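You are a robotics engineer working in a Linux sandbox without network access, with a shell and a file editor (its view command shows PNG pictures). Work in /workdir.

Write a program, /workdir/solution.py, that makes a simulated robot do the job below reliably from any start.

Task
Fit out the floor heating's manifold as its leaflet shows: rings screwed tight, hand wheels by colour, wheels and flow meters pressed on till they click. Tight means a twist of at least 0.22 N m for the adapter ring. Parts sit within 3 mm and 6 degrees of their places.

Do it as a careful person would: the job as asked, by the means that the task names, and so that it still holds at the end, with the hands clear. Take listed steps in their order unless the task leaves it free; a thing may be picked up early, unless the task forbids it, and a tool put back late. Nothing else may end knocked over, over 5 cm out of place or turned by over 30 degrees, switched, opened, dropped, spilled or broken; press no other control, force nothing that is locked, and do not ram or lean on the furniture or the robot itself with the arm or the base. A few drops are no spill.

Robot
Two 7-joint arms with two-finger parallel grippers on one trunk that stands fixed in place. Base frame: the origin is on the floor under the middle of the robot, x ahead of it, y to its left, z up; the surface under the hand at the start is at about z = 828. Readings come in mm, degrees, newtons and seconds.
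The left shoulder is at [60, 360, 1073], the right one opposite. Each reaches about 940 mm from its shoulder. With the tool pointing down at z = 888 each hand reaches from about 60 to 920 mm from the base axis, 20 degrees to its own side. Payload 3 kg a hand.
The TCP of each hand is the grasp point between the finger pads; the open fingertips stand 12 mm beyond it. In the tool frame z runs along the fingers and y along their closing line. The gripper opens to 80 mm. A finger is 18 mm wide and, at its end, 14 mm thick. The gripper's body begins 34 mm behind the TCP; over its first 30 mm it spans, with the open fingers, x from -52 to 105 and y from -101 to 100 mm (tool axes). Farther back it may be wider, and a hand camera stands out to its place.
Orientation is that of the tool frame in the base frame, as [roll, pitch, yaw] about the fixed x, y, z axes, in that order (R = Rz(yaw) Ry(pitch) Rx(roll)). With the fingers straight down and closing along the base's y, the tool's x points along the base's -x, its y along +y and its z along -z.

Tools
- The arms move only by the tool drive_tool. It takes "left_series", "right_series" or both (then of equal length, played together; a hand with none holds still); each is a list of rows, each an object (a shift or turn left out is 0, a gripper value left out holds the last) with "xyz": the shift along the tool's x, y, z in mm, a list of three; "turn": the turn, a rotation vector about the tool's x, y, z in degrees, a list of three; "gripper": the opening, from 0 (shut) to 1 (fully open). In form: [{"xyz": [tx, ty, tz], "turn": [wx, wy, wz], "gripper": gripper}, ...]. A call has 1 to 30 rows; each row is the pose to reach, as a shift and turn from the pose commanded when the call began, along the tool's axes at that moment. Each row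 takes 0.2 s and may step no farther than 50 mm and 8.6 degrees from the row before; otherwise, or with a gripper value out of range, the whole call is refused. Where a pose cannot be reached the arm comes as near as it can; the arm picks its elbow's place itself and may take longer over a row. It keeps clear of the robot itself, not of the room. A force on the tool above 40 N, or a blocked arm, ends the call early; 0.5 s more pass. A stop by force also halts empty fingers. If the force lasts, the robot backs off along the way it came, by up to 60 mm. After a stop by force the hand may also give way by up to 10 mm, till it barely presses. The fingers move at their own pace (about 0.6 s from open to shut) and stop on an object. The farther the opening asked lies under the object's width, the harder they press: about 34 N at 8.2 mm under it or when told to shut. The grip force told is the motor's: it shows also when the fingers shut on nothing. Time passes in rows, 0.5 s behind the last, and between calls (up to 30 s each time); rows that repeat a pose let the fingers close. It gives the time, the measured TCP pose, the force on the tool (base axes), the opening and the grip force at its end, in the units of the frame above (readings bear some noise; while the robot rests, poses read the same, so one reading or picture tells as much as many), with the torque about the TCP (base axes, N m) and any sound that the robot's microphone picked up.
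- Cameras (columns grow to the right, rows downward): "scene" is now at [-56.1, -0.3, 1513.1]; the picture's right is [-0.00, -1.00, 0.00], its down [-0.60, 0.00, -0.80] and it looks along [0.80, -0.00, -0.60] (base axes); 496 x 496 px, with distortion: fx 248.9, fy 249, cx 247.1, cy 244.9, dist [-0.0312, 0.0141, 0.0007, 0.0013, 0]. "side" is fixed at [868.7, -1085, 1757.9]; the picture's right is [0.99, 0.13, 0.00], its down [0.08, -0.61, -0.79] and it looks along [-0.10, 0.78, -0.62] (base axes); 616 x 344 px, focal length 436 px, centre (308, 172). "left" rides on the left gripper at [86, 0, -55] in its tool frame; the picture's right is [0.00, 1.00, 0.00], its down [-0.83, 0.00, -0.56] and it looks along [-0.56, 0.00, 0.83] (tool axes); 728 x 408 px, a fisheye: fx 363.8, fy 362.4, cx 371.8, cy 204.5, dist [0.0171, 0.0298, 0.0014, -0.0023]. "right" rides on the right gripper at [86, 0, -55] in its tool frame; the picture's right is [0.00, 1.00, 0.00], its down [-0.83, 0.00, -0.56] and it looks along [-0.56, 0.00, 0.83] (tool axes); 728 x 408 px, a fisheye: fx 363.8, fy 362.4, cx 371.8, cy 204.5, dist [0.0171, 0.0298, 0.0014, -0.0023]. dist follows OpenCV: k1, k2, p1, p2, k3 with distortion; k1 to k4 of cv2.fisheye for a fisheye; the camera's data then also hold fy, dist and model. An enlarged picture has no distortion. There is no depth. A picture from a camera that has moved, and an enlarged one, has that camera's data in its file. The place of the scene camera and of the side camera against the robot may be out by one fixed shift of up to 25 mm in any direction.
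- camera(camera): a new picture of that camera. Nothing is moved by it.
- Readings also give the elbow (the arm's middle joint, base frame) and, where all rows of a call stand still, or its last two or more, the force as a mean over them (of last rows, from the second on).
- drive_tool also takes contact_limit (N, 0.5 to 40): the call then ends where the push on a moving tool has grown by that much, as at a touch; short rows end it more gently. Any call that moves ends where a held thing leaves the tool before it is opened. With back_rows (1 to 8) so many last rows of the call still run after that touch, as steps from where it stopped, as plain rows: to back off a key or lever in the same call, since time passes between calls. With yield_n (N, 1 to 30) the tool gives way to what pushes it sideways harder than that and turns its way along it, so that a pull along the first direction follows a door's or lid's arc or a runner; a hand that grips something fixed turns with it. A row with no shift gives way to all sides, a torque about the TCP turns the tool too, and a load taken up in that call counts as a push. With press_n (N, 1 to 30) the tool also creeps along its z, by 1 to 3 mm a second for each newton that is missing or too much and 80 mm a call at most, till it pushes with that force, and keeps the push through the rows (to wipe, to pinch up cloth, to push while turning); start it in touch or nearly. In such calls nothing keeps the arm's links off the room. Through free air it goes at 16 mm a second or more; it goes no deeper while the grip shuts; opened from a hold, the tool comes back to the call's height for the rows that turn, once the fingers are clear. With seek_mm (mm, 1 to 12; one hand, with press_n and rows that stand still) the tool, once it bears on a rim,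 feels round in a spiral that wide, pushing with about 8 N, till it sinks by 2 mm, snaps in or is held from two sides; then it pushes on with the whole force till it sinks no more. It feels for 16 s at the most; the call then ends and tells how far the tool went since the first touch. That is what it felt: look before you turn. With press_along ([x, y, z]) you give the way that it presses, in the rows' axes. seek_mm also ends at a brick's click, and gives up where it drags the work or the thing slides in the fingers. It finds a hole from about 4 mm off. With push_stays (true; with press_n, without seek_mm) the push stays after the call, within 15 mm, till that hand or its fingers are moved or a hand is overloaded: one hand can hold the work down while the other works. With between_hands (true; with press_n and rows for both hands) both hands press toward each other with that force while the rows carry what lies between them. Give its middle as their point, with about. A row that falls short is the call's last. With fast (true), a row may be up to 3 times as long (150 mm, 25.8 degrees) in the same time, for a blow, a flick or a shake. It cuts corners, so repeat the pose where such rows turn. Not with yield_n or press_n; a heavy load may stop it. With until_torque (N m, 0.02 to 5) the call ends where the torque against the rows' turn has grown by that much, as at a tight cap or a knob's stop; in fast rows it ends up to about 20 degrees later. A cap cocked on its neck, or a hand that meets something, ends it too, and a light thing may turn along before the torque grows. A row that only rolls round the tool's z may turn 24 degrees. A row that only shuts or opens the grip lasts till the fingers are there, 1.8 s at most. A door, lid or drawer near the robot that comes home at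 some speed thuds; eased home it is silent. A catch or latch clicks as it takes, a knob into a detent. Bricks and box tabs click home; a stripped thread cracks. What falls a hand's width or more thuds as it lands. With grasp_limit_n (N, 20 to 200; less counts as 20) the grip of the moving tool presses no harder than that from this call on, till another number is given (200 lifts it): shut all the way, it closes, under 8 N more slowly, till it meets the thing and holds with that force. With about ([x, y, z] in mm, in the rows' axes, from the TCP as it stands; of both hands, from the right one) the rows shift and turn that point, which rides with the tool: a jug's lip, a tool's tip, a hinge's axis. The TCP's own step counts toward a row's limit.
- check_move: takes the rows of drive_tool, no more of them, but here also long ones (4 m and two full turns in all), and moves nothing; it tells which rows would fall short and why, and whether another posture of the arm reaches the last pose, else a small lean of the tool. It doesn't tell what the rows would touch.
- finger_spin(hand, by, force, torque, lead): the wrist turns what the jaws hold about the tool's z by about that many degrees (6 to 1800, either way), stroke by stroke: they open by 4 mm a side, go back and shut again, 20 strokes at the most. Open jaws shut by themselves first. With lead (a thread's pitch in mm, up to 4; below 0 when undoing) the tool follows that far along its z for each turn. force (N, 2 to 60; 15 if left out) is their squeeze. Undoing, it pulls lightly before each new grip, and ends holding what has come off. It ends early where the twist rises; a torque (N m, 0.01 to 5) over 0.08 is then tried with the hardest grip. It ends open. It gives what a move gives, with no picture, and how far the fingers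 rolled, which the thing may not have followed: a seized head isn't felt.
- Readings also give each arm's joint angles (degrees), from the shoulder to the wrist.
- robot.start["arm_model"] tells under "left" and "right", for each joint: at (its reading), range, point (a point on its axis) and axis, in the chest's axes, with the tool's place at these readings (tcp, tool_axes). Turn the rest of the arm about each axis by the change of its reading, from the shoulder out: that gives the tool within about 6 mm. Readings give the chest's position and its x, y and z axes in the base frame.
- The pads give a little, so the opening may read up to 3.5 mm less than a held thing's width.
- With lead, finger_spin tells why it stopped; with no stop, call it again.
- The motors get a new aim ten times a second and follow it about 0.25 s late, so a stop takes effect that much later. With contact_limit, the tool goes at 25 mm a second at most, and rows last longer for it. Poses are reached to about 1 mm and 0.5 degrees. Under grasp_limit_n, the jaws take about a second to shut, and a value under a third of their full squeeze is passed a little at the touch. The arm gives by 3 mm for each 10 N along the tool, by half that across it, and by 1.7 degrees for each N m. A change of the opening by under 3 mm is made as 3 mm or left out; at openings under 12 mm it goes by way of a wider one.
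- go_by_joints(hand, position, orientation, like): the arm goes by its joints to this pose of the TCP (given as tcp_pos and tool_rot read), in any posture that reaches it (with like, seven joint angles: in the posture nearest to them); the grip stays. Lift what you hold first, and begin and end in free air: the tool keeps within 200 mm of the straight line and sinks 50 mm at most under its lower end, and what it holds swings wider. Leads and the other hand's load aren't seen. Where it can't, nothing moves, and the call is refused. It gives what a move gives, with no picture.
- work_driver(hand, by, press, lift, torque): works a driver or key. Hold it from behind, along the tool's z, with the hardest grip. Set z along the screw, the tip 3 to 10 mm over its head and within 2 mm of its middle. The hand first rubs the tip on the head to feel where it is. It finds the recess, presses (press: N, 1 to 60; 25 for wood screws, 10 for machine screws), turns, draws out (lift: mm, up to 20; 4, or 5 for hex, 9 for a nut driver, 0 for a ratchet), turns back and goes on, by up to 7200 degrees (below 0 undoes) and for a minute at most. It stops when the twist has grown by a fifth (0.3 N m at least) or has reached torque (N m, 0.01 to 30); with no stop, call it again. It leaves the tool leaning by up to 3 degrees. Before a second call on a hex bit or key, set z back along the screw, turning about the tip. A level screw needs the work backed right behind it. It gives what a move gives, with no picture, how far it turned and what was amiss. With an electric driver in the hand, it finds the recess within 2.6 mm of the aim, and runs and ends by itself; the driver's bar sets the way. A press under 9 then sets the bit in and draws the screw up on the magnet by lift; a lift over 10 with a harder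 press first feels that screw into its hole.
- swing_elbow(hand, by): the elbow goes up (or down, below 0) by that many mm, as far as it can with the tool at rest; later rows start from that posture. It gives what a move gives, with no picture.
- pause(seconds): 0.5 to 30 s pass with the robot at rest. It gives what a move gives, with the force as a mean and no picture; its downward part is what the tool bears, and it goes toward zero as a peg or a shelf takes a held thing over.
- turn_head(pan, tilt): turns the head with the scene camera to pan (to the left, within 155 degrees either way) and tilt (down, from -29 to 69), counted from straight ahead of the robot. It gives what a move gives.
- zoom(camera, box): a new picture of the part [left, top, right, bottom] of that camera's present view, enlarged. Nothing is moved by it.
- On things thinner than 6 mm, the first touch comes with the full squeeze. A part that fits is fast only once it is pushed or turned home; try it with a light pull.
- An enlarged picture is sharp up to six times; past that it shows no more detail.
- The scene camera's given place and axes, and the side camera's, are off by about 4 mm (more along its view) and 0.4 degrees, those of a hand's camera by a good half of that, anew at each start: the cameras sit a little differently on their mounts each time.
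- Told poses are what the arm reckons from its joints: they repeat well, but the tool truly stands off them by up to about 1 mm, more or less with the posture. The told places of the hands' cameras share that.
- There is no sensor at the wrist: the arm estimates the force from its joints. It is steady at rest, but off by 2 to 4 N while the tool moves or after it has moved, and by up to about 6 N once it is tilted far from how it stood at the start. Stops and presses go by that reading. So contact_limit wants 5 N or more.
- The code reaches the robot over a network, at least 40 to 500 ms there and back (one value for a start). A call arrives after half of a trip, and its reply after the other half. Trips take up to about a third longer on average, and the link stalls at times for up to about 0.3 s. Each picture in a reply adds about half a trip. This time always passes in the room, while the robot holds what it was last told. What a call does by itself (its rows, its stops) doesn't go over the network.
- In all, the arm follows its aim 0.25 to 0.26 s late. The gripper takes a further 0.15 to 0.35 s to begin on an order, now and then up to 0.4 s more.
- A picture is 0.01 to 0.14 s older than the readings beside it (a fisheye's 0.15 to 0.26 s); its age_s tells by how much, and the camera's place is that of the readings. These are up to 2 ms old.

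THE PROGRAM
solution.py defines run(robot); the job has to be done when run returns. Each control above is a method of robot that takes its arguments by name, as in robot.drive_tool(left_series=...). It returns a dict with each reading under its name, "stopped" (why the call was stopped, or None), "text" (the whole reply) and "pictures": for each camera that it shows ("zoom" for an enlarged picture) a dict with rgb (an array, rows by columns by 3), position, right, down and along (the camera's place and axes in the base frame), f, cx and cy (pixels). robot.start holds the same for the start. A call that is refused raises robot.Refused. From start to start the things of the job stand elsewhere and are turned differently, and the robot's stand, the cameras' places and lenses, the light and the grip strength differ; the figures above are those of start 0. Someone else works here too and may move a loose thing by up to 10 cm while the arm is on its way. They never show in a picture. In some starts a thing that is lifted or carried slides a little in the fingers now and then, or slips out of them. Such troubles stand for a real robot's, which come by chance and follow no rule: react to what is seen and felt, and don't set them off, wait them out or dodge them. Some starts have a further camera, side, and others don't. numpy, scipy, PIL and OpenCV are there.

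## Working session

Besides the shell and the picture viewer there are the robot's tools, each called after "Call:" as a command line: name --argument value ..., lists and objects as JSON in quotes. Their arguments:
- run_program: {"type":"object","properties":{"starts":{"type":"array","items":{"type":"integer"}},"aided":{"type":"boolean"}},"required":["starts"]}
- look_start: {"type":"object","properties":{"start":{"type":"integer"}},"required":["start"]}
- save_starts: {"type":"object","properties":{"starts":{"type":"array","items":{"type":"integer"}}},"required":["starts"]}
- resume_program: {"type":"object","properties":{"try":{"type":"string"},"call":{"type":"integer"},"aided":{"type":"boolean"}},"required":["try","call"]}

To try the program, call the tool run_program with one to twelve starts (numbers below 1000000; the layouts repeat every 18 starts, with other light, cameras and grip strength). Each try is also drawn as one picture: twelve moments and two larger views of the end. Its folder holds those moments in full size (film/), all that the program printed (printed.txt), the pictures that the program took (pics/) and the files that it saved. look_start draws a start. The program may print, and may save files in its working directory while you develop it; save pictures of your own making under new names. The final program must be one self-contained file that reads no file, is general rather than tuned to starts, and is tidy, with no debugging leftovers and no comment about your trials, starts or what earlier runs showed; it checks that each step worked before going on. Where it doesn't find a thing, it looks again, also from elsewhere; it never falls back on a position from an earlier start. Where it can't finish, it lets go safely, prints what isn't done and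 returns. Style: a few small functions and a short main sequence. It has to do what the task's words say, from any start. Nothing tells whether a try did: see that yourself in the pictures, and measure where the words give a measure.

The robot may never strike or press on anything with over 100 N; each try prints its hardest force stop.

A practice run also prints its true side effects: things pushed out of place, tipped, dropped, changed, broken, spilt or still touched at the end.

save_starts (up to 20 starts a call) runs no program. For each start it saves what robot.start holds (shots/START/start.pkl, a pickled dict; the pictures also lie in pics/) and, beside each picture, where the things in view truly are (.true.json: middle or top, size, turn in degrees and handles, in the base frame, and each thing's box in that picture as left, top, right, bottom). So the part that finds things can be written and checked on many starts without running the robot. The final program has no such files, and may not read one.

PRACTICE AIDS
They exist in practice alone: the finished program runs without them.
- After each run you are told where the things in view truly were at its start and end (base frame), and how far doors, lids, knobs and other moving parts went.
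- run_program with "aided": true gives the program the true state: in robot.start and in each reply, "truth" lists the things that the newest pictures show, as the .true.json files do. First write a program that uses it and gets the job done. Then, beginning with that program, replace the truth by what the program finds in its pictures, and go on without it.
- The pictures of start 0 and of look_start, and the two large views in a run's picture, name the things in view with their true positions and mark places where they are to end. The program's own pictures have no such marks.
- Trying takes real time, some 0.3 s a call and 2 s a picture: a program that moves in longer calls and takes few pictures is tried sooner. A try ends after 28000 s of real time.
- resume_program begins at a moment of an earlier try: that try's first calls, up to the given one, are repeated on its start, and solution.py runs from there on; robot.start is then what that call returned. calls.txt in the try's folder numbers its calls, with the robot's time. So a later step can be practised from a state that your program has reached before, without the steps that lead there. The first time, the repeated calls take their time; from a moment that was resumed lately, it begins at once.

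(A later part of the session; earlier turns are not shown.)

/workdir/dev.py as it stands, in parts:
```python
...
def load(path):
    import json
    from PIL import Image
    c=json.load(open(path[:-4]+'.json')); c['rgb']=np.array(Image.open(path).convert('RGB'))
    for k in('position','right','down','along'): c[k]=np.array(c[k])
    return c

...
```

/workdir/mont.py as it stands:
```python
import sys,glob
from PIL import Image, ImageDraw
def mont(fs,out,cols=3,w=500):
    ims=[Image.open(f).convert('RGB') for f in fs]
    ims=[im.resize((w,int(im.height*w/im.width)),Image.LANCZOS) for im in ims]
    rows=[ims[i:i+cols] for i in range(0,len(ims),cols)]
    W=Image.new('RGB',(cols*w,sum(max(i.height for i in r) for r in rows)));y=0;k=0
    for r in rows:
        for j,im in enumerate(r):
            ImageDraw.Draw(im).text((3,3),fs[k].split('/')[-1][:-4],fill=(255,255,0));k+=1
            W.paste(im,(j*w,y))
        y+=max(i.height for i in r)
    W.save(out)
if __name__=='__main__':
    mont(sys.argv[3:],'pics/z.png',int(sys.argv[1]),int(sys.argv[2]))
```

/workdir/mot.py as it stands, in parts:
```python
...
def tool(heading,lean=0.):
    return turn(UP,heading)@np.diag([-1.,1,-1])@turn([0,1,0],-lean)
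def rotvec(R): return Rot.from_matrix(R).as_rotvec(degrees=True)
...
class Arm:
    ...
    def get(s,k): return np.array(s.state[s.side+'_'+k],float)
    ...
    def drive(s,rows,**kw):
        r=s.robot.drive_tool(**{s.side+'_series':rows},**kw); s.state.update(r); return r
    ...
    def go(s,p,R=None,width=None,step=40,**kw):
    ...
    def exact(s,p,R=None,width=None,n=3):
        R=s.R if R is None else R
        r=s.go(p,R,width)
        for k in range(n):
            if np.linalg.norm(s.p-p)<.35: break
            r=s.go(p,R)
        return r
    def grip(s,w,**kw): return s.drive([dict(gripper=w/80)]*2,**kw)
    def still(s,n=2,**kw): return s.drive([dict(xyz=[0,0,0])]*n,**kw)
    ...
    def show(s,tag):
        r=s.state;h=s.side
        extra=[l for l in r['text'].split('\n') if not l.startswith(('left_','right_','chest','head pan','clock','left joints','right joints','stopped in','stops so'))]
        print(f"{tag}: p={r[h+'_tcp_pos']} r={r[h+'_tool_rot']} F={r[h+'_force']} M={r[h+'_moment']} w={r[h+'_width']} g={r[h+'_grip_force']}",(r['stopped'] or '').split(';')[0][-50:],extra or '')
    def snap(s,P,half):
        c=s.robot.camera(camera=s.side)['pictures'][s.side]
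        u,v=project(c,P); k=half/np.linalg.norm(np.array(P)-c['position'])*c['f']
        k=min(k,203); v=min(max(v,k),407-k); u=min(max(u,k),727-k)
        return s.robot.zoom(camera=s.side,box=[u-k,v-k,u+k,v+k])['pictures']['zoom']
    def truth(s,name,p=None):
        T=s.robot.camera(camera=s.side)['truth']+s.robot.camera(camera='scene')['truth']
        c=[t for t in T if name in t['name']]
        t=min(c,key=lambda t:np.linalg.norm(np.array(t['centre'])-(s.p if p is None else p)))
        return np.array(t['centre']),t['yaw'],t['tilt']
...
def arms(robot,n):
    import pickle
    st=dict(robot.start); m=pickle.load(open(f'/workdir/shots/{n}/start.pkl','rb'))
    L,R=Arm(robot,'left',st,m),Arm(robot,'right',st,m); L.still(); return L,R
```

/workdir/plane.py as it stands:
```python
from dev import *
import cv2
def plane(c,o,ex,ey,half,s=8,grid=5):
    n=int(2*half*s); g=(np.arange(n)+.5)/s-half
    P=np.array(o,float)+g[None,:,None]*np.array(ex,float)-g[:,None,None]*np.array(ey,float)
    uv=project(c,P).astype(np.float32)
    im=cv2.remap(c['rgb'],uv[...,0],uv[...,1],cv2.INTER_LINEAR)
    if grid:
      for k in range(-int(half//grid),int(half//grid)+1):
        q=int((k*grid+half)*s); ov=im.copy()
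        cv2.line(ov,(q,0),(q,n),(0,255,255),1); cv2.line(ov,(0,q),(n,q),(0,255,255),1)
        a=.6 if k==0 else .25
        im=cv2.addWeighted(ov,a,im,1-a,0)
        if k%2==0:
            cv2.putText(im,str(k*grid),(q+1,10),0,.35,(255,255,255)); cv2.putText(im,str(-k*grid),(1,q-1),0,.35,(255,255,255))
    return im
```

Call:
resume_program --try "runs/007_start4" --call 62 --aided true

```text
start 4: the program ran to its end; ended at 194 s after 51 calls; force stops 0; side effects: none; picture: runs/010_start4/film.png
truly, at the start (base frame, mm): heating manifold middle [698.0, 78.0, 868.0], turned -90.0 degrees; valve insert middle [738.0, 453.0, 852.0], turned 51.0 degrees; valve insert middle [673.0, 406.0, 852.0], turned -31.0 degrees; valve insert middle [751.0, 317.0, 852.0], turned 59.0 degrees; valve insert middle [712.0, 294.0, 852.0], turned -90.0 degrees; adapter ring middle [661.0, 480.0, 840.0], turned -62.0 degrees; red hand wheel middle [615.0, -146.0, 852.0], turned -90.0 degrees; flow meter middle [747.0, -302.0, 844.0], turned -11.0 degrees; adapter ring middle [618.0, 421.0, 840.0], turned -90.0 degrees; yellow hand wheel middle [718.0, -220.0, 852.0], turned -90.0 degrees; flow meter middle [716.0, -349.0, 844.0], turned 65.0 degrees; adapter ring middle [619.0, 357.0, 840.0], turned -90.0 degrees; green hand wheel middle [614.0, -219.0, 852.0], turned -90.0 degrees; flow meter middle [586.0, -278.0, 844.0], turned 116.0 degrees; adapter ring middle [656.0, 295.0, 840.0], turned -179.0 degrees; blue hand wheel middle [719.0, -147.0, 852.0], turned -90.0 degrees
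truly, at the end (base frame, mm): heating manifold middle [698.0, 78.0, 868.0], turned -90.0 degrees; valve insert middle [738.0, 453.0, 852.0], turned 51.0 degrees; valve insert middle [739.0, 109.0, 908.0], turned -32.0 degrees; valve insert middle [751.0, 317.0, 852.0], turned 59.0 degrees; valve insert middle [712.0, 294.0, 852.0], turned -90.0 degrees; adapter ring middle [661.0, 480.0, 840.0], turned -62.0 degrees; red hand wheel middle [615.0, -146.0, 852.0], turned -90.0 degrees; flow meter middle [747.0, -303.0, 844.0], turned -12.0 degrees; adapter ring middle [740.0, 110.0, 908.0], turned -109.0 degrees; yellow hand wheel middle [740.0, 110.0, 927.0], turned -90.0 degrees; flow meter middle [716.0, -349.0, 844.0], turned 65.0 degrees; adapter ring middle [619.0, 357.0, 840.0], turned -90.0 degrees; green hand wheel middle [614.0, -219.0, 852.0], turned -90.0 degrees; flow meter middle [586.0, -278.0, 844.0], turned 116.0 degrees; adapter ring middle [656.0, 295.0, 840.0], turned -179.0 degrees; blue hand wheel middle [719.0, -147.0, 852.0], turned -90.0 degrees
grip: p=[718.2, -220.3, 864.0] r=[179.9, 25.5, -150.0] F=[0.3, 1.3, 2.6] M=[-0.15, 0.13, -0.03] w=41.0 g=31.9  
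over: p=[738.8, 109.2, 969.9] r=[-179.9, 24.9, -150.2] F=[1.0, -0.4, 0.9] M=[0.16, 0.06, 0.05] w=41.0 g=31.6  
(array([740., 109., 959.]), -90.0, 0) (array([698.,  78., 868.]), -90.0, 0)
down: p=[738.9, 109.7, 939.3] r=[-179.9, 25.0, -150.2] F=[-0.1, 1.0, 2.5] M=[-0.12, 0.08, -0.1] w=41.0 g=32.2  force on the tool changed by as much as was asked 
(array([740., 109., 928.]), -90.0, 0)
push: p=[739.0, 109.9, 939.1] r=[-179.9, 25.1, -150.2] F=[-0.2, 0.9, 5.1] M=[-0.1, 0.08, -0.11] w=41.0 g=31.8  
push: p=[739.1, 110.0, 939.1] r=[-179.9, 25.1, -150.2] F=[-0.6, 0.7, 6.2] M=[-0.1, 0.09, -0.1] w=41.0 g=32.0  
push: p=[739.1, 110.2, 939.1] r=[-179.9, 25.2, -150.2] F=[-1.1, 0.3, 7.7] M=[-0.11, 0.1, -0.1] w=41.0 g=32.0  
push: p=[739.2, 110.3, 939.0] r=[-179.9, 25.2, -150.2] F=[-1.8, -0.3, 10.4] M=[-0.14, 0.12, -0.11] w=41.0 g=32.4  
push: p=[739.1, 110.1, 939.0] r=[-180.0, 25.3, -150.2] F=[-1.7, 1.0, 11.4] M=[-0.12, 0.14, -0.11] w=41.0 g=32.0  
push: p=[739.2, 110.3, 938.9] r=[-179.9, 25.3, -150.2] F=[-2.9, -0.9, 14.2] M=[-0.19, 0.16, -0.11] w=41.0 g=31.5  
push: p=[738.7, 109.8, 937.8] r=[179.9, 25.3, -150.3] F=[-5.6, -2.1, 16.3] M=[-0.08, 0.26, -0.13] w=41.0 g=31.9  ['heard: snap']
push: p=[738.7, 109.8, 937.8] r=[-180.0, 25.3, -150.2] F=[-6.7, -3.3, 17.9] M=[-0.08, 0.26, -0.11] w=41.0 g=31.7  
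push: p=[738.7, 109.8, 937.8] r=[-180.0, 25.4, -150.2] F=[-7.4, -4.1, 20.7] M=[-0.07, 0.28, -0.08] w=41.0 g=31.2  
push: p=[738.7, 109.8, 937.8] r=[-180.0, 25.4, -150.2] F=[-7.9, -4.4, 22.0] M=[-0.09, 0.32, -0.1] w=41.0 g=32.4  
push: p=[738.7, 109.8, 937.7] r=[180.0, 25.5, -150.2] F=[-8.5, -4.8, 24.8] M=[-0.09, 0.32, -0.1] w=41.0 g=32.2  
push: p=[738.7, 109.8, 937.7] r=[-180.0, 25.6, -150.2] F=[-9.0, -5.1, 25.9] M=[-0.07, 0.29, -0.1] w=41.0 g=31.7  
push: p=[738.7, 109.8, 937.7] r=[179.9, 25.7, -150.2] F=[-10.0, -5.9, 28.4] M=[-0.05, 0.26, -0.11] w=41.0 g=32.1  
(array([740., 110., 927.]), -90.0, 0)
open: p=[738.6, 109.7, 937.6] r=[179.9, 25.9, -150.2] F=[0.3, 1.3, 2.4] M=[-0.08, 0.18, -0.09] w=60.0 g=0.0  
up: p=[740.1, 110.0, 958.3] r=[179.9, 24.7, -150.2] F=[0.3, 1.1, 1.3] M=[-0.08, 0.19, -0.14] w=60.0 g=0.0  
(array([740., 110., 927.]), -90.0, 0)
```

```bash
cd /workdir; cat $(ls -d runs/* | tail -1)/printed.txt | cut -c1-200 | head -8
```

```text
grip: p=[718.2, -220.3, 864.0] r=[179.9, 25.5, -150.0] F=[0.3, 1.3, 2.6] M=[-0.15, 0.13, -0.03] w=41.0 g=31.9  
over: p=[738.8, 109.2, 969.9] r=[-179.9, 24.9, -150.2] F=[1.0, -0.4, 0.9] M=[0.16, 0.06, 0.05] w=41.0 g=31.6  
(array([740., 109., 959.]), -90.0, 0) (array([698.,  78., 868.]), -90.0, 0)
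down: p=[738.9, 109.7, 939.3] r=[-179.9, 25.0, -150.2] F=[-0.1, 1.0, 2.5] M=[-0.12, 0.08, -0.1] w=41.0 g=32.2  force on the tool changed by as much as was asked 
(array([740., 109., 928.]), -90.0, 0)
push: p=[739.0, 109.9, 939.1] r=[-179.9, 25.1, -150.2] F=[-0.2, 0.9, 5.1] M=[-0.1, 0.08, -0.11] w=41.0 g=31.8  
push: p=[739.1, 110.0, 939.1] r=[-179.9, 25.1, -150.2] F=[-0.6, 0.7, 6.2] M=[-0.1, 0.09, -0.1] w=41.0 g=32.0  
push: p=[739.1, 110.2, 939.1] r=[-179.9, 25.2, -150.2] F=[-1.1, 0.3, 7.7] M=[-0.11, 0.1, -0.1] w=41.0 g=32.0  
```

```bash
cd /workdir
cat > solution.py <<'E'
import sys; sys.path.insert(0,'/workdir')
from mot import *
def run(robot):
    L,A=arms(robot,14)
    L.go([560,300,1100],tool(0))
    M=np.array([808,-67,0.]); G=M+[-36,0.6,868]
    R=tool(-91)
    A.go([600,-300,1050],tool(0)); A.go(G+[-30,0,80],R,56); A.go(G+[0,0,50]); print(A.truth('manif'),A.q)
    A.exact(G+[0,0,-2]); A.show('at'); A.grip(0); A.show('grip')
    for k in range(4):
        A.drive([dict(xyz=(A.R.T@np.array([-5.*j,0,0])).tolist()) for j in range(1,5)]); A.show('drag'); print(A.truth('manif'))
    A.grip(56); A.go(A.p+[0,0,100])
    A.robot.camera(camera='right')
    A.go([500,-150,1000],tool(0))
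    L.go([500,250,1060],tool(-90,40))
    L.snap([500,-150,1080],150)
    L.snap([500,-150,1020],70)
    A.go([500,-150,1000],tool(-90))
    L.snap([500,-150,1080],150)
E
```

```text
(no output)
```

Call:
run_program --starts '[14]' --aided true

```text
start 14: the program ran to its end; ended at 36 s after 34 calls; force stops 0; side effects: none; picture: runs/011_start14/film.png
truly, at the start (base frame, mm): heating manifold middle [808.0, -67.0, 868.0], turned -91.0 degrees; valve insert middle [851.0, 337.0, 852.0], turned 84.0 degrees; valve insert middle [785.0, 166.0, 852.0], turned -33.0 degrees; valve insert middle [683.0, 200.0, 852.0], turned 70.0 degrees; valve insert middle [858.0, 132.0, 852.0], turned 53.0 degrees; adapter ring middle [710.0, 358.0, 840.0], turned -57.0 degrees; red hand wheel middle [715.0, -303.0, 852.0], turned -86.0 degrees; flow meter middle [825.0, -412.0, 844.0], turned 139.0 degrees; adapter ring middle [728.0, 285.0, 840.0], turned -91.0 degrees; yellow hand wheel middle [813.0, -360.0, 852.0], turned -175.0 degrees; flow meter middle [827.0, -499.0, 844.0], turned 143.0 degrees; adapter ring middle [770.0, 232.0, 840.0], turned 9.0 degrees; green hand wheel middle [720.0, -376.0, 852.0], turned -86.0 degrees; flow meter middle [714.0, -454.0, 844.0], turned 109.0 degrees; adapter ring middle [726.0, 157.0, 840.0], turned -91.0 degrees; blue hand wheel middle [787.0, -298.0, 852.0], turned 158.0 degrees
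truly, at the end (base frame, mm): heating manifold middle [730.0, -69.0, 868.0], turned -91.0 degrees; valve insert middle [851.0, 337.0, 852.0], turned 84.0 degrees; valve insert middle [785.0, 166.0, 852.0], turned -33.0 degrees; valve insert middle [683.0, 200.0, 852.0], turned 70.0 degrees; valve insert middle [858.0, 132.0, 852.0], turned 53.0 degrees; adapter ring middle [710.0, 358.0, 840.0], turned -57.0 degrees; red hand wheel middle [715.0, -303.0, 852.0], turned -86.0 degrees; flow meter middle [825.0, -412.0, 844.0], turned 139.0 degrees; adapter ring middle [728.0, 285.0, 840.0], turned -91.0 degrees; yellow hand wheel middle [813.0, -360.0, 852.0], turned -175.0 degrees; flow meter middle [827.0, -499.0, 844.0], turned 143.0 degrees; adapter ring middle [770.0, 232.0, 840.0], turned 9.0 degrees; green hand wheel middle [720.0, -376.0, 852.0], turned -86.0 degrees; flow meter middle [714.0, -454.0, 844.0], turned 109.0 degrees; adapter ring middle [726.0, 157.0, 840.0], turned -91.0 degrees; blue hand wheel middle [787.0, -298.0, 852.0], turned 158.0 degrees
(array([808., -67., 868.]), -91.0, 0) [ 15.8  51.8  11.   62.7  -9.5  66.2 117.5]
at: p=[771.8, -66.3, 865.9] r=[-180.0, -0.1, 88.8] F=[-0.1, 0.4, -0.9] M=[-0.12, 0.1, -0.07] w=56.0 g=0.0  
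grip: p=[772.7, -66.4, 867.0] r=[-179.9, 0.1, 88.6] F=[0.0, 0.7, -0.8] M=[-0.06, -1.0, -0.25] w=33.9 g=39.9  
drag: p=[755.5, -67.4, 866.2] r=[-180.0, -0.1, 89.0] F=[14.1, 0.1, 0.9] M=[0.07, 0.79, 0.03] w=33.9 g=40.0  
(array([791., -68., 868.]), -91.0, 0)
drag: p=[735.2, -68.2, 865.4] r=[179.9, -0.1, 89.0] F=[10.9, 1.5, 1.1] M=[0.04, 0.45, -0.24] w=33.9 g=39.8  
(array([771., -69., 868.]), -91.0, 0)
drag: p=[715.1, -68.4, 865.2] r=[-179.9, -0.1, 89.1] F=[7.1, -0.3, -0.7] M=[-0.04, 0.4, 0.41] w=33.9 g=40.0  
(array([750., -69., 868.]), -91.0, 0)
drag: p=[694.7, -68.1, 864.8] r=[-180.0, -0.1, 88.9] F=[11.7, -0.1, -1.3] M=[-0.05, -0.19, -0.34] w=33.9 g=40.2  
(array([730., -69., 868.]), -91.0, 0)
```

```bash
cd /workdir; python3 mont.py 3 500 $(ls -d runs/* | tail -1)/pics/*zoom.png
```

```text
(no output)
```

View /workdir/pics/z.png

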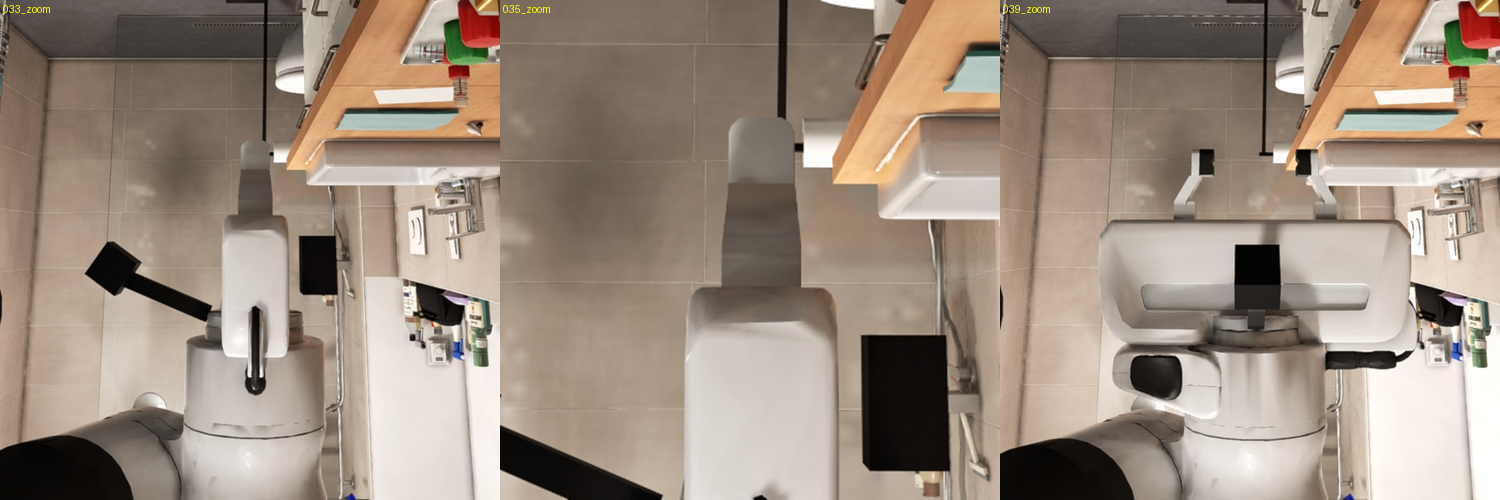

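```bash
cd /workdir; python3 -c "
from plane import *
from PIL import Image
d='runs/011_start14/pics/'
a=plane(load(d+'033_zoom.png'),[500,-150,1080],[1,0,0],[0,0,1],125,3,10)
b=plane(load(d+'039_zoom.png'),[500,-150,1080],[1,0,0],[0,0,1],125,3,10)
Image.fromarray(np.hstack([a,b])).save('pics/z.png')
"
```

```text
(no output)
```

View /workdir/pics/z.png

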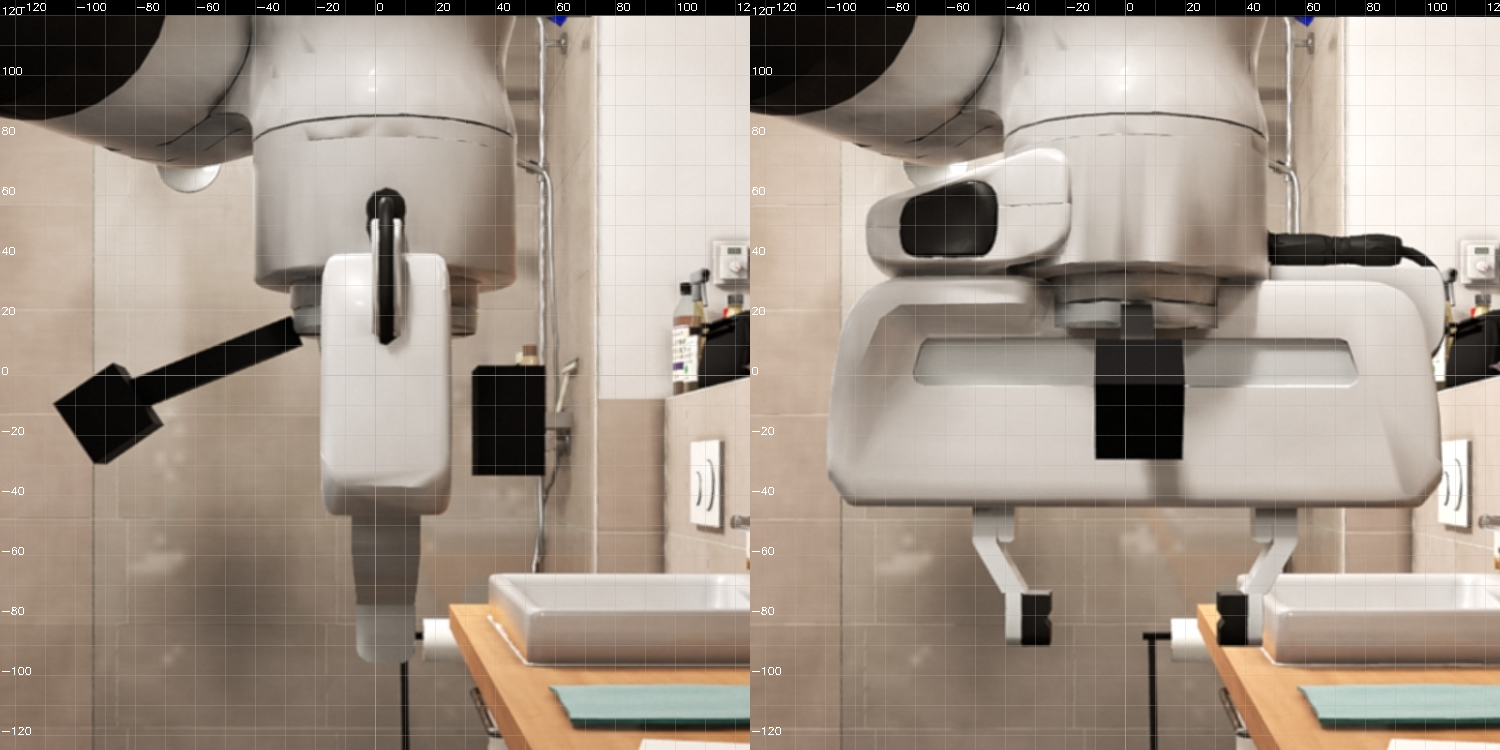

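```bash
cd /workdir
cat > solution.py <<'E'
import sys; sys.path.insert(0,'/workdir')
from mot import *
def run(robot):
    L,A=arms(robot,4)
    L.drive([dict(turn=[0,0,-20.*k]) for k in range(1,7)]); L.show('back'); print(L.q)
    L.grip(0); L.show('grip')
    R0=L.R
    for k in range(30):
        r=L.drive([dict(turn=[0,0,3.])]*3)
        print(k, round(rotvec(R0.T@L.R)[2],1), L.get('moment'), L.get('force'), [(t['yaw'],t['centre'][2]) for t in robot.camera(camera='left')['truth'] if t['centre'][2]>860 and t['name'][:4] in('adap','heat') ], [l for l in r['text'].split('\n') if 'heard' in l])
E
```

```text
(no output)
```

Call:
resume_program --try "runs/007_start4" --call 58 --aided true

```text
start 4: the program ran to its end; ended at 169 s after 63 calls; force stops 0; side effects: mf ring1 is still touched; picture: runs/012_start4/film.png
truly, at the start (base frame, mm): heating manifold middle [698.0, 78.0, 868.0], turned -90.0 degrees; valve insert middle [738.0, 453.0, 852.0], turned 51.0 degrees; valve insert middle [673.0, 406.0, 852.0], turned -31.0 degrees; valve insert middle [751.0, 317.0, 852.0], turned 59.0 degrees; valve insert middle [712.0, 294.0, 852.0], turned -90.0 degrees; adapter ring middle [661.0, 480.0, 840.0], turned -62.0 degrees; red hand wheel middle [615.0, -146.0, 852.0], turned -90.0 degrees; flow meter middle [747.0, -302.0, 844.0], turned -11.0 degrees; adapter ring middle [618.0, 421.0, 840.0], turned -90.0 degrees; yellow hand wheel middle [718.0, -220.0, 852.0], turned -90.0 degrees; flow meter middle [716.0, -349.0, 844.0], turned 65.0 degrees; adapter ring middle [619.0, 357.0, 840.0], turned -90.0 degrees; green hand wheel middle [614.0, -219.0, 852.0], turned -90.0 degrees; flow meter middle [586.0, -278.0, 844.0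], turned 116.0 degrees; adapter ring middle [656.0, 295.0, 840.0], turned -179.0 degrees; blue hand wheel middle [719.0, -147.0, 852.0], turned -90.0 degrees
truly, at the end (base frame, mm): heating manifold middle [698.0, 78.0, 868.0], turned -90.0 degrees; valve insert middle [738.0, 453.0, 852.0], turned 51.0 degrees; valve insert middle [739.0, 109.0, 908.0], turned -32.0 degrees; valve insert middle [751.0, 317.0, 852.0], turned 59.0 degrees; valve insert middle [712.0, 294.0, 852.0], turned -90.0 degrees; adapter ring middle [661.0, 480.0, 840.0], turned -62.0 degrees; red hand wheel middle [615.0, -146.0, 852.0], turned -90.0 degrees; flow meter middle [747.0, -302.0, 844.0], turned -11.0 degrees; adapter ring middle [740.0, 110.0, 908.0], turned -117.0 degrees; yellow hand wheel middle [718.0, -220.0, 852.0], turned -90.0 degrees; flow meter middle [716.0, -349.0, 844.0], turned 65.0 degrees; adapter ring middle [619.0, 357.0, 840.0], turned -90.0 degrees; green hand wheel middle [614.0, -219.0, 852.0], turned -90.0 degrees; flow meter middle [586.0, -278.0, 844.0], turned 116.0 degrees; adapter ring middle [656.0, 295.0, 840.0], turned -179.0 degrees; blue hand wheel middle [719.0, -147.0, 852.0], turned -90.0 degrees
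: p=[739.7, 109.3, 916.7] r=[179.7, 0.4, 119.9] F=[-1.4, -0.7, 0.3] M=[0.1, -0.15, -0.15] w=34.4 g=31.5  
0 2.9 [ 0.34 -0.22  0.01] [-0.4 -0.8  0.9] [(-90.0, 868.0), (-94.0, 908.0)] []
1 5.8 [ 0.13 -0.55  0.17] [-0.8 -0.1  0.4] [(-90.0, 868.0), (-97.0, 908.0)] []
2 8.9 [ 0.04 -0.19  0.03] [-0.7  0.1  0.2] [(-90.0, 868.0), (-100.0, 908.0)] []
3 11.8 [ 0.08 -0.03  0.21] [-1.1  0.1  0.6] [(-90.0, 868.0), (-103.0, 908.0)] []
4 14.6 [ 0.3  -0.37  0.28] [-0.2 -0.9  0.5] [(-90.0, 868.0), (-105.0, 908.0)] []
5 17.5 [0.03 0.15 0.37] [ 0.9 -0.2  0.6] [(-90.0, 868.0), (-108.0, 908.0)] []
6 20.5 [0.1  0.03 0.35] [ 2.4 -0.5  1. ] [(-90.0, 868.0), (-110.0, 908.0)] []
7 23.5 [0.17 0.4  0.17] [0.2 0.5 1.7] [(-90.0, 868.0), (-112.0, 908.0)] []
8 26.1 [0.03 0.39 0.41] [-0.5  0.4  2.4] [(-90.0, 868.0), (-114.0, 908.0)] []
9 29.5 [ 0.06 -0.18  0.36] [-0.8  0.4  1.4] [(-90.0, 868.0), (-115.0, 908.0)] []
10 32.4 [-0.13  0.12  0.21] [ 1.3 -0.4  1. ] [(-90.0, 868.0), (-115.0, 908.0)] []
11 35.6 [ 0.09 -0.31  0.32] [ 0.1 -1.6  1.4] [(-90.0, 868.0), (-115.0, 908.0)] []
12 38.6 [0.05 0.17 0.19] [-0.8 -1.5  2.3] [(-90.0, 868.0), (-115.0, 908.0)] []
13 41.8 [0.33 0.04 0.12] [ 0.1 -0.1  2.4] [(-90.0, 868.0), (-115.0, 908.0)] []
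14 44.9 [0.14 0.11 0.07] [ 0.8 -1.7  0.8] [(-90.0, 868.0), (-116.0, 908.0)] []
15 48.0 [ 0.21 -0.33 -0.03] [ 0.  -2.3  0.8] [(-90.0, 868.0), (-116.0, 908.0)] []
16 51.1 [ 0.33 -0.32 -0.03] [-2.9 -0.4  1.9] [(-90.0, 868.0), (-116.0, 908.0)] []
17 54.1 [ 0.17 -0.55 -0.02] [-2.3 -0.7  0.5] [(-90.0, 868.0), (-116.0, 908.0)] []
18 56.5 [0.33 0.07 0.36] [-1.1 -0.8  0.3] [(-90.0, 868.0), (-116.0, 908.0)] []
19 59.4 [-0.07 -0.38  0.34] [-0.8 -2.1  0.6] [(-90.0, 868.0), (-116.0, 908.0)] []
20 62.5 [0.37 0.15 0.39] [-0.3 -0.1  1.4] [(-90.0, 868.0), (-116.0, 908.0)] []
21 65.4 [0.2  0.11 0.43] [1.6 0.8 0.9] [(-90.0, 868.0), (-117.0, 908.0)] []
22 68.8 [-0.12 -0.25  0.22] [ 0.1  0.8 -0.1] [(-90.0, 868.0), (-117.0, 908.0)] []
23 71.5 [-0.02 -0.1   0.16] [ 1.6 -0.5  0.3] [(-90.0, 868.0), (-117.0, 908.0)] []
24 74.9 [0.35 0.33 0.13] [ 0.3 -0.2  1.3] [(-90.0, 868.0), (-117.0, 908.0)] []
25 77.8 [ 0.17 -0.06  0.13] [0.2 0.9 1.7] [(-90.0, 868.0), (-117.0, 908.0)] []
26 80.9 [ 0.1  -0.13  0.09] [-1.2  0.8  1.1] [(-90.0, 868.0), (-117.0, 908.0)] []
27 83.9 [ 0.2  -0.12  0.06] [ 1.5 -2.1  0.4] [(-90.0, 868.0), (-117.0, 908.0)] []
28 86.7 [0.09 0.14 0.25] [1.7 0.4 0.7] [(-90.0, 868.0), (-117.0, 908.0)] []
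29 89.1 [-0.02  0.14  0.53] [1.3 0.7 0.9] [(-90.0, 868.0), (-117.0, 908.0)] []
```

```bash
cd /workdir; cat $(ls -d runs/* | tail -1)/printed.txt | cut -c1-200 | head -12
```

```text
back: p=[740.1, 109.8, 916.7] r=[179.7, 0.4, 120.2] F=[-1.2, -0.7, 0.8] M=[0.15, -0.13, -0.02] w=53.6 g=0.2  
[ 12.1  40.7  10.6  82.4  -8.3  57.1 -35.2]
grip: p=[739.7, 109.3, 916.7] r=[179.7, 0.4, 119.9] F=[-1.4, -0.7, 0.3] M=[0.1, -0.15, -0.15] w=34.4 g=31.5  
0 2.9 [ 0.34 -0.22  0.01] [-0.4 -0.8  0.9] [(-90.0, 868.0), (-94.0, 908.0)] []
1 5.8 [ 0.13 -0.55  0.17] [-0.8 -0.1  0.4] [(-90.0, 868.0), (-97.0, 908.0)] []
2 8.9 [ 0.04 -0.19  0.03] [-0.7  0.1  0.2] [(-90.0, 868.0), (-100.0, 908.0)] []
3 11.8 [ 0.08 -0.03  0.21] [-1.1  0.1  0.6] [(-90.0, 868.0), (-103.0, 908.0)] []
4 14.6 [ 0.3  -0.37  0.28] [-0.2 -0.9  0.5] [(-90.0, 868.0), (-105.0, 908.0)] []
5 17.5 [0.03 0.15 0.37] [ 0.9 -0.2  0.6] [(-90.0, 868.0), (-108.0, 908.0)] []
6 20.5 [0.1  0.03 0.35] [ 2.4 -0.5  1. ] [(-90.0, 868.0), (-110.0, 908.0)] []
7 23.5 [0.17 0.4  0.17] [0.2 0.5 1.7] [(-90.0, 868.0), (-112.0, 908.0)] []
8 26.1 [0.03 0.39 0.41] [-0.5  0.4  2.4] [(-90.0, 868.0), (-114.0, 908.0)] []
```

```bash
cd /workdir; cat > solution.py <<'E'
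import sys; sys.path.insert(0,'/workdir')
from mot import *
def run(robot):
    L,A=arms(robot,4)
    def yaw(): return [(t['yaw']) for t in robot.camera(camera='left')['truth'] if t['centre'][2]>860 and t['name'][:4] in('adap','heat') ]
    for tq in (.1,.15,.2,.25,.3,.4,.5,.6,.8,1.0,1.5):
        r=robot.finger_spin(hand='left',by=90,force=20,torque=tq); L.state.update(r)
        print(tq,r['clock'],yaw(),[l[-45:] for l in r['text'].split('\n') if l[:5] in('finge','strok','stopp','heard')])
E
```

```text
(no output)
```

Call:
resume_program --try "runs/007_start4" --call 58 --aided true

```text
start 4: the program ran to its end; ended at 333 s after 23 calls; force stops 0; side effects: none; picture: runs/013_start4/film.png
truly, at the start (base frame, mm): heating manifold middle [698.0, 78.0, 868.0], turned -90.0 degrees; valve insert middle [738.0, 453.0, 852.0], turned 51.0 degrees; valve insert middle [673.0, 406.0, 852.0], turned -31.0 degrees; valve insert middle [751.0, 317.0, 852.0], turned 59.0 degrees; valve insert middle [712.0, 294.0, 852.0], turned -90.0 degrees; adapter ring middle [661.0, 480.0, 840.0], turned -62.0 degrees; red hand wheel middle [615.0, -146.0, 852.0], turned -90.0 degrees; flow meter middle [747.0, -302.0, 844.0], turned -11.0 degrees; adapter ring middle [618.0, 421.0, 840.0], turned -90.0 degrees; yellow hand wheel middle [718.0, -220.0, 852.0], turned -90.0 degrees; flow meter middle [716.0, -349.0, 844.0], turned 65.0 degrees; adapter ring middle [619.0, 357.0, 840.0], turned -90.0 degrees; green hand wheel middle [614.0, -219.0, 852.0], turned -90.0 degrees; flow meter middle [586.0, -278.0, 844.0], turned 116.0 degrees; adapter ring middle [656.0, 295.0, 840.0], turned -179.0 degrees; blue hand wheel middle [719.0, -147.0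, 852.0], turned -90.0 degrees
truly, at the end (base frame, mm): heating manifold middle [698.0, 79.0, 868.0], turned -90.0 degrees; valve insert middle [738.0, 453.0, 852.0], turned 51.0 degrees; valve insert middle [739.0, 110.0, 908.0], turned -32.0 degrees; valve insert middle [751.0, 317.0, 852.0], turned 59.0 degrees; valve insert middle [712.0, 294.0, 852.0], turned -90.0 degrees; adapter ring middle [661.0, 480.0, 840.0], turned -62.0 degrees; red hand wheel middle [615.0, -146.0, 852.0], turned -90.0 degrees; flow meter middle [747.0, -302.0, 844.0], turned -11.0 degrees; adapter ring middle [740.0, 110.0, 908.0], turned -113.0 degrees; yellow hand wheel middle [718.0, -220.0, 852.0], turned -90.0 degrees; flow meter middle [716.0, -349.0, 844.0], turned 65.0 degrees; adapter ring middle [619.0, 357.0, 840.0], turned -90.0 degrees; green hand wheel middle [614.0, -219.0, 852.0], turned -90.0 degrees; flow meter middle [586.0, -278.0, 844.0], turned 116.0 degrees; adapter ring middle [656.0, 295.0, 840.0], turned -179.0 degrees; blue hand wheel middle [719.0, -147.0, 852.0], turned -90.0 degrees
0.1 139.2 [-90.0, -96.0] ['fingers rolled: 2.0', 'strokes: 2', 'ist at the wrist rose to the torque asked for']
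0.15 152.4 [-90.0, -103.0] ['fingers rolled: 2.0', 'strokes: 2', 'ist at the wrist rose to the torque asked for']
0.2 165.6 [-90.0, -106.0] ['fingers rolled: 0.0', 'strokes: 2', 'ist at the wrist rose to the torque asked for']
0.25 178.7 [-90.0, -108.0] ['fingers rolled: 0.0', 'strokes: 2', 'ist at the wrist rose to the torque asked for']
0.3 191.7 [-90.0, -108.0] ['fingers rolled: 1.0', 'strokes: 2', 'ist at the wrist rose to the torque asked for']
0.4 227.2 [-90.0, -110.0] ['fingers rolled: 90.0', 'strokes: 5']
0.5 251.6 [-90.0, -110.0] ['fingers rolled: 90.0', 'strokes: 2']
0.6 277.2 [-90.0, -113.0] ['fingers rolled: 41.0', 'strokes: 3', 'ist at the wrist rose to the torque asked for']
0.8 294.1 [-90.0, -113.0] ['fingers rolled: 90.0', 'strokes: 2']
1.0 310.0 [-90.0, -113.0] ['fingers rolled: 90.0', 'strokes: 2']
1.5 333.3 [-90.0, -113.0] ['fingers rolled: 90.0', 'strokes: 2']
```

```bash
cd /workdir
python3 - <<'E'
import pickle,numpy as np
from scipy.spatial.transform import Rotation as Rot
for i in range(18):
    d=pickle.load(open(f'/workdir/shots/{i}/start.pkl','rb')); c=d['pictures']['left']
    R=Rot.from_euler('xyz',d['left_tool_rot'],degrees=True).as_matrix()
    print(i,c['rgb'].shape[:2],c['f'],c.get('model'),(R.T@(c['position']-d['left_tcp_pos'])).round(),(R.T@c['along']).round(2),d['pictures']['scene']['f'],d['head pan, tilt'])
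E
cat > solution.py <<'E'
import sys; sys.path.insert(0,'/workdir')
from mot import *
import json
def run(robot):
    st=dict(robot.start); L,A=Arm(robot,'left',st,robot.start),Arm(robot,'right',st,robot.start)
    T=robot.start['truth']; json.dump(T,open('truth.json','w'))
    g=lambda *n:np.mean([t['centre'] for t in T if any(k in t['name'] for k in n)],0)*[1,1,0]
    def shot(a): a.still(1); robot.camera(camera=a.side)
    L.go([520,280,1100],tool(0)); A.go([520,-280,1100],tool(0))
    shot(L); shot(A)
    L.go(g('ring','insert')+[-50,0,1040],tool(0)); shot(L)
    A.go(g('wheel','meter')+[-50,0,1040],tool(0)); shot(A)
    A.go([450,-400,1100],tool(0))
    M=g('manif')
    for a,s in ((L,1),(A,-1)):
        for hd,off in ((0,[-60,0]),(-60*s,[-60,30*s]),(60*s,[-60,30*s])):
            P=M+[off[0],off[1],1010]; S=np.array([60,360*s,1010.]); d=np.linalg.norm(P-S)
            P=S+(P-S)*min(1,770/d)
            a.go(P,tool(hd)); shot(a)
        a.go([450,400*s,1100],tool(0))
E
```

```text
0 (408, 728) 363.8 fisheye [ 85.  -0. -55.] [-0.56  0.    0.83] 248.9 [-0.1, 37.0]
1 (408, 728) 363.8 fisheye [ 86.   0. -54.] [-0.56 -0.    0.83] 199.5 [-2.6, 28.4]
2 (408, 728) 363.8 fisheye [ 86.   0. -54.] [-0.56  0.    0.83] 222.5 [-1.2, 38.3]
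3 (408, 728) 363.8 fisheye [ 86.  -0. -55.] [-0.56  0.    0.83] 224.0 [-0.9, 43.8]
4 (408, 728) 363.8 fisheye [ 86.   0. -55.] [-0.56  0.    0.83] 193.7 [4.6, 47.3]
5 (408, 728) 363.8 fisheye [ 85.  -0. -55.] [-0.56 -0.    0.83] 233.7 [3.0, 36.0]
6 (408, 728) 363.8 fisheye [ 86.  -0. -55.] [-0.56  0.    0.83] 204.2 [7.0, 43.8]
7 (408, 728) 363.8 fisheye [ 86.  -0. -55.] [-0.56  0.    0.83] 236.3 [-2.8, 34.5]
8 (408, 728) 363.8 fisheye [ 85.  -0. -55.] [-0.56  0.    0.83] 228.3 [1.8, 38.5]
9 (408, 728) 363.8 fisheye [ 85.  -0. -55.] [-0.56 -0.    0.83] 250.0 [-5.1, 38.7]
10 (408, 728) 363.8 fisheye [ 86.  -1. -54.] [-0.56 -0.    0.83] 200.0 [0.0, 47.2]
11 (408, 728) 363.8 fisheye [ 86.   0. -54.] [-0.56 -0.    0.83] 224.2 [-6.0, 42.1]
12 (408, 728) 363.8 fisheye [ 86.   0. -54.] [-0.56 -0.    0.83] 263.5 [0.3, 30.7]
13 (408, 728) 363.8 fisheye [ 85.   0. -55.] [-0.56  0.    0.83] 203.2 [1.8, 34.7]
14 (408, 728) 363.8 fisheye [ 86.   0. -55.] [-0.56 -0.    0.83] 196.4 [-3.0, 50.3]
15 (408, 728) 363.8 fisheye [ 86.   0. -54.] [-0.56 -0.    0.83] 241.7 [-6.3, 34.9]
16 (408, 728) 363.8 fisheye [ 86.   1. -55.] [-0.56  0.    0.83] 232.4 [6.4, 44.2]
17 (408, 728) 363.8 fisheye [ 86.   0. -55.] [-0.56  0.    0.83] 247.2 [4.7, 51.3]
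```

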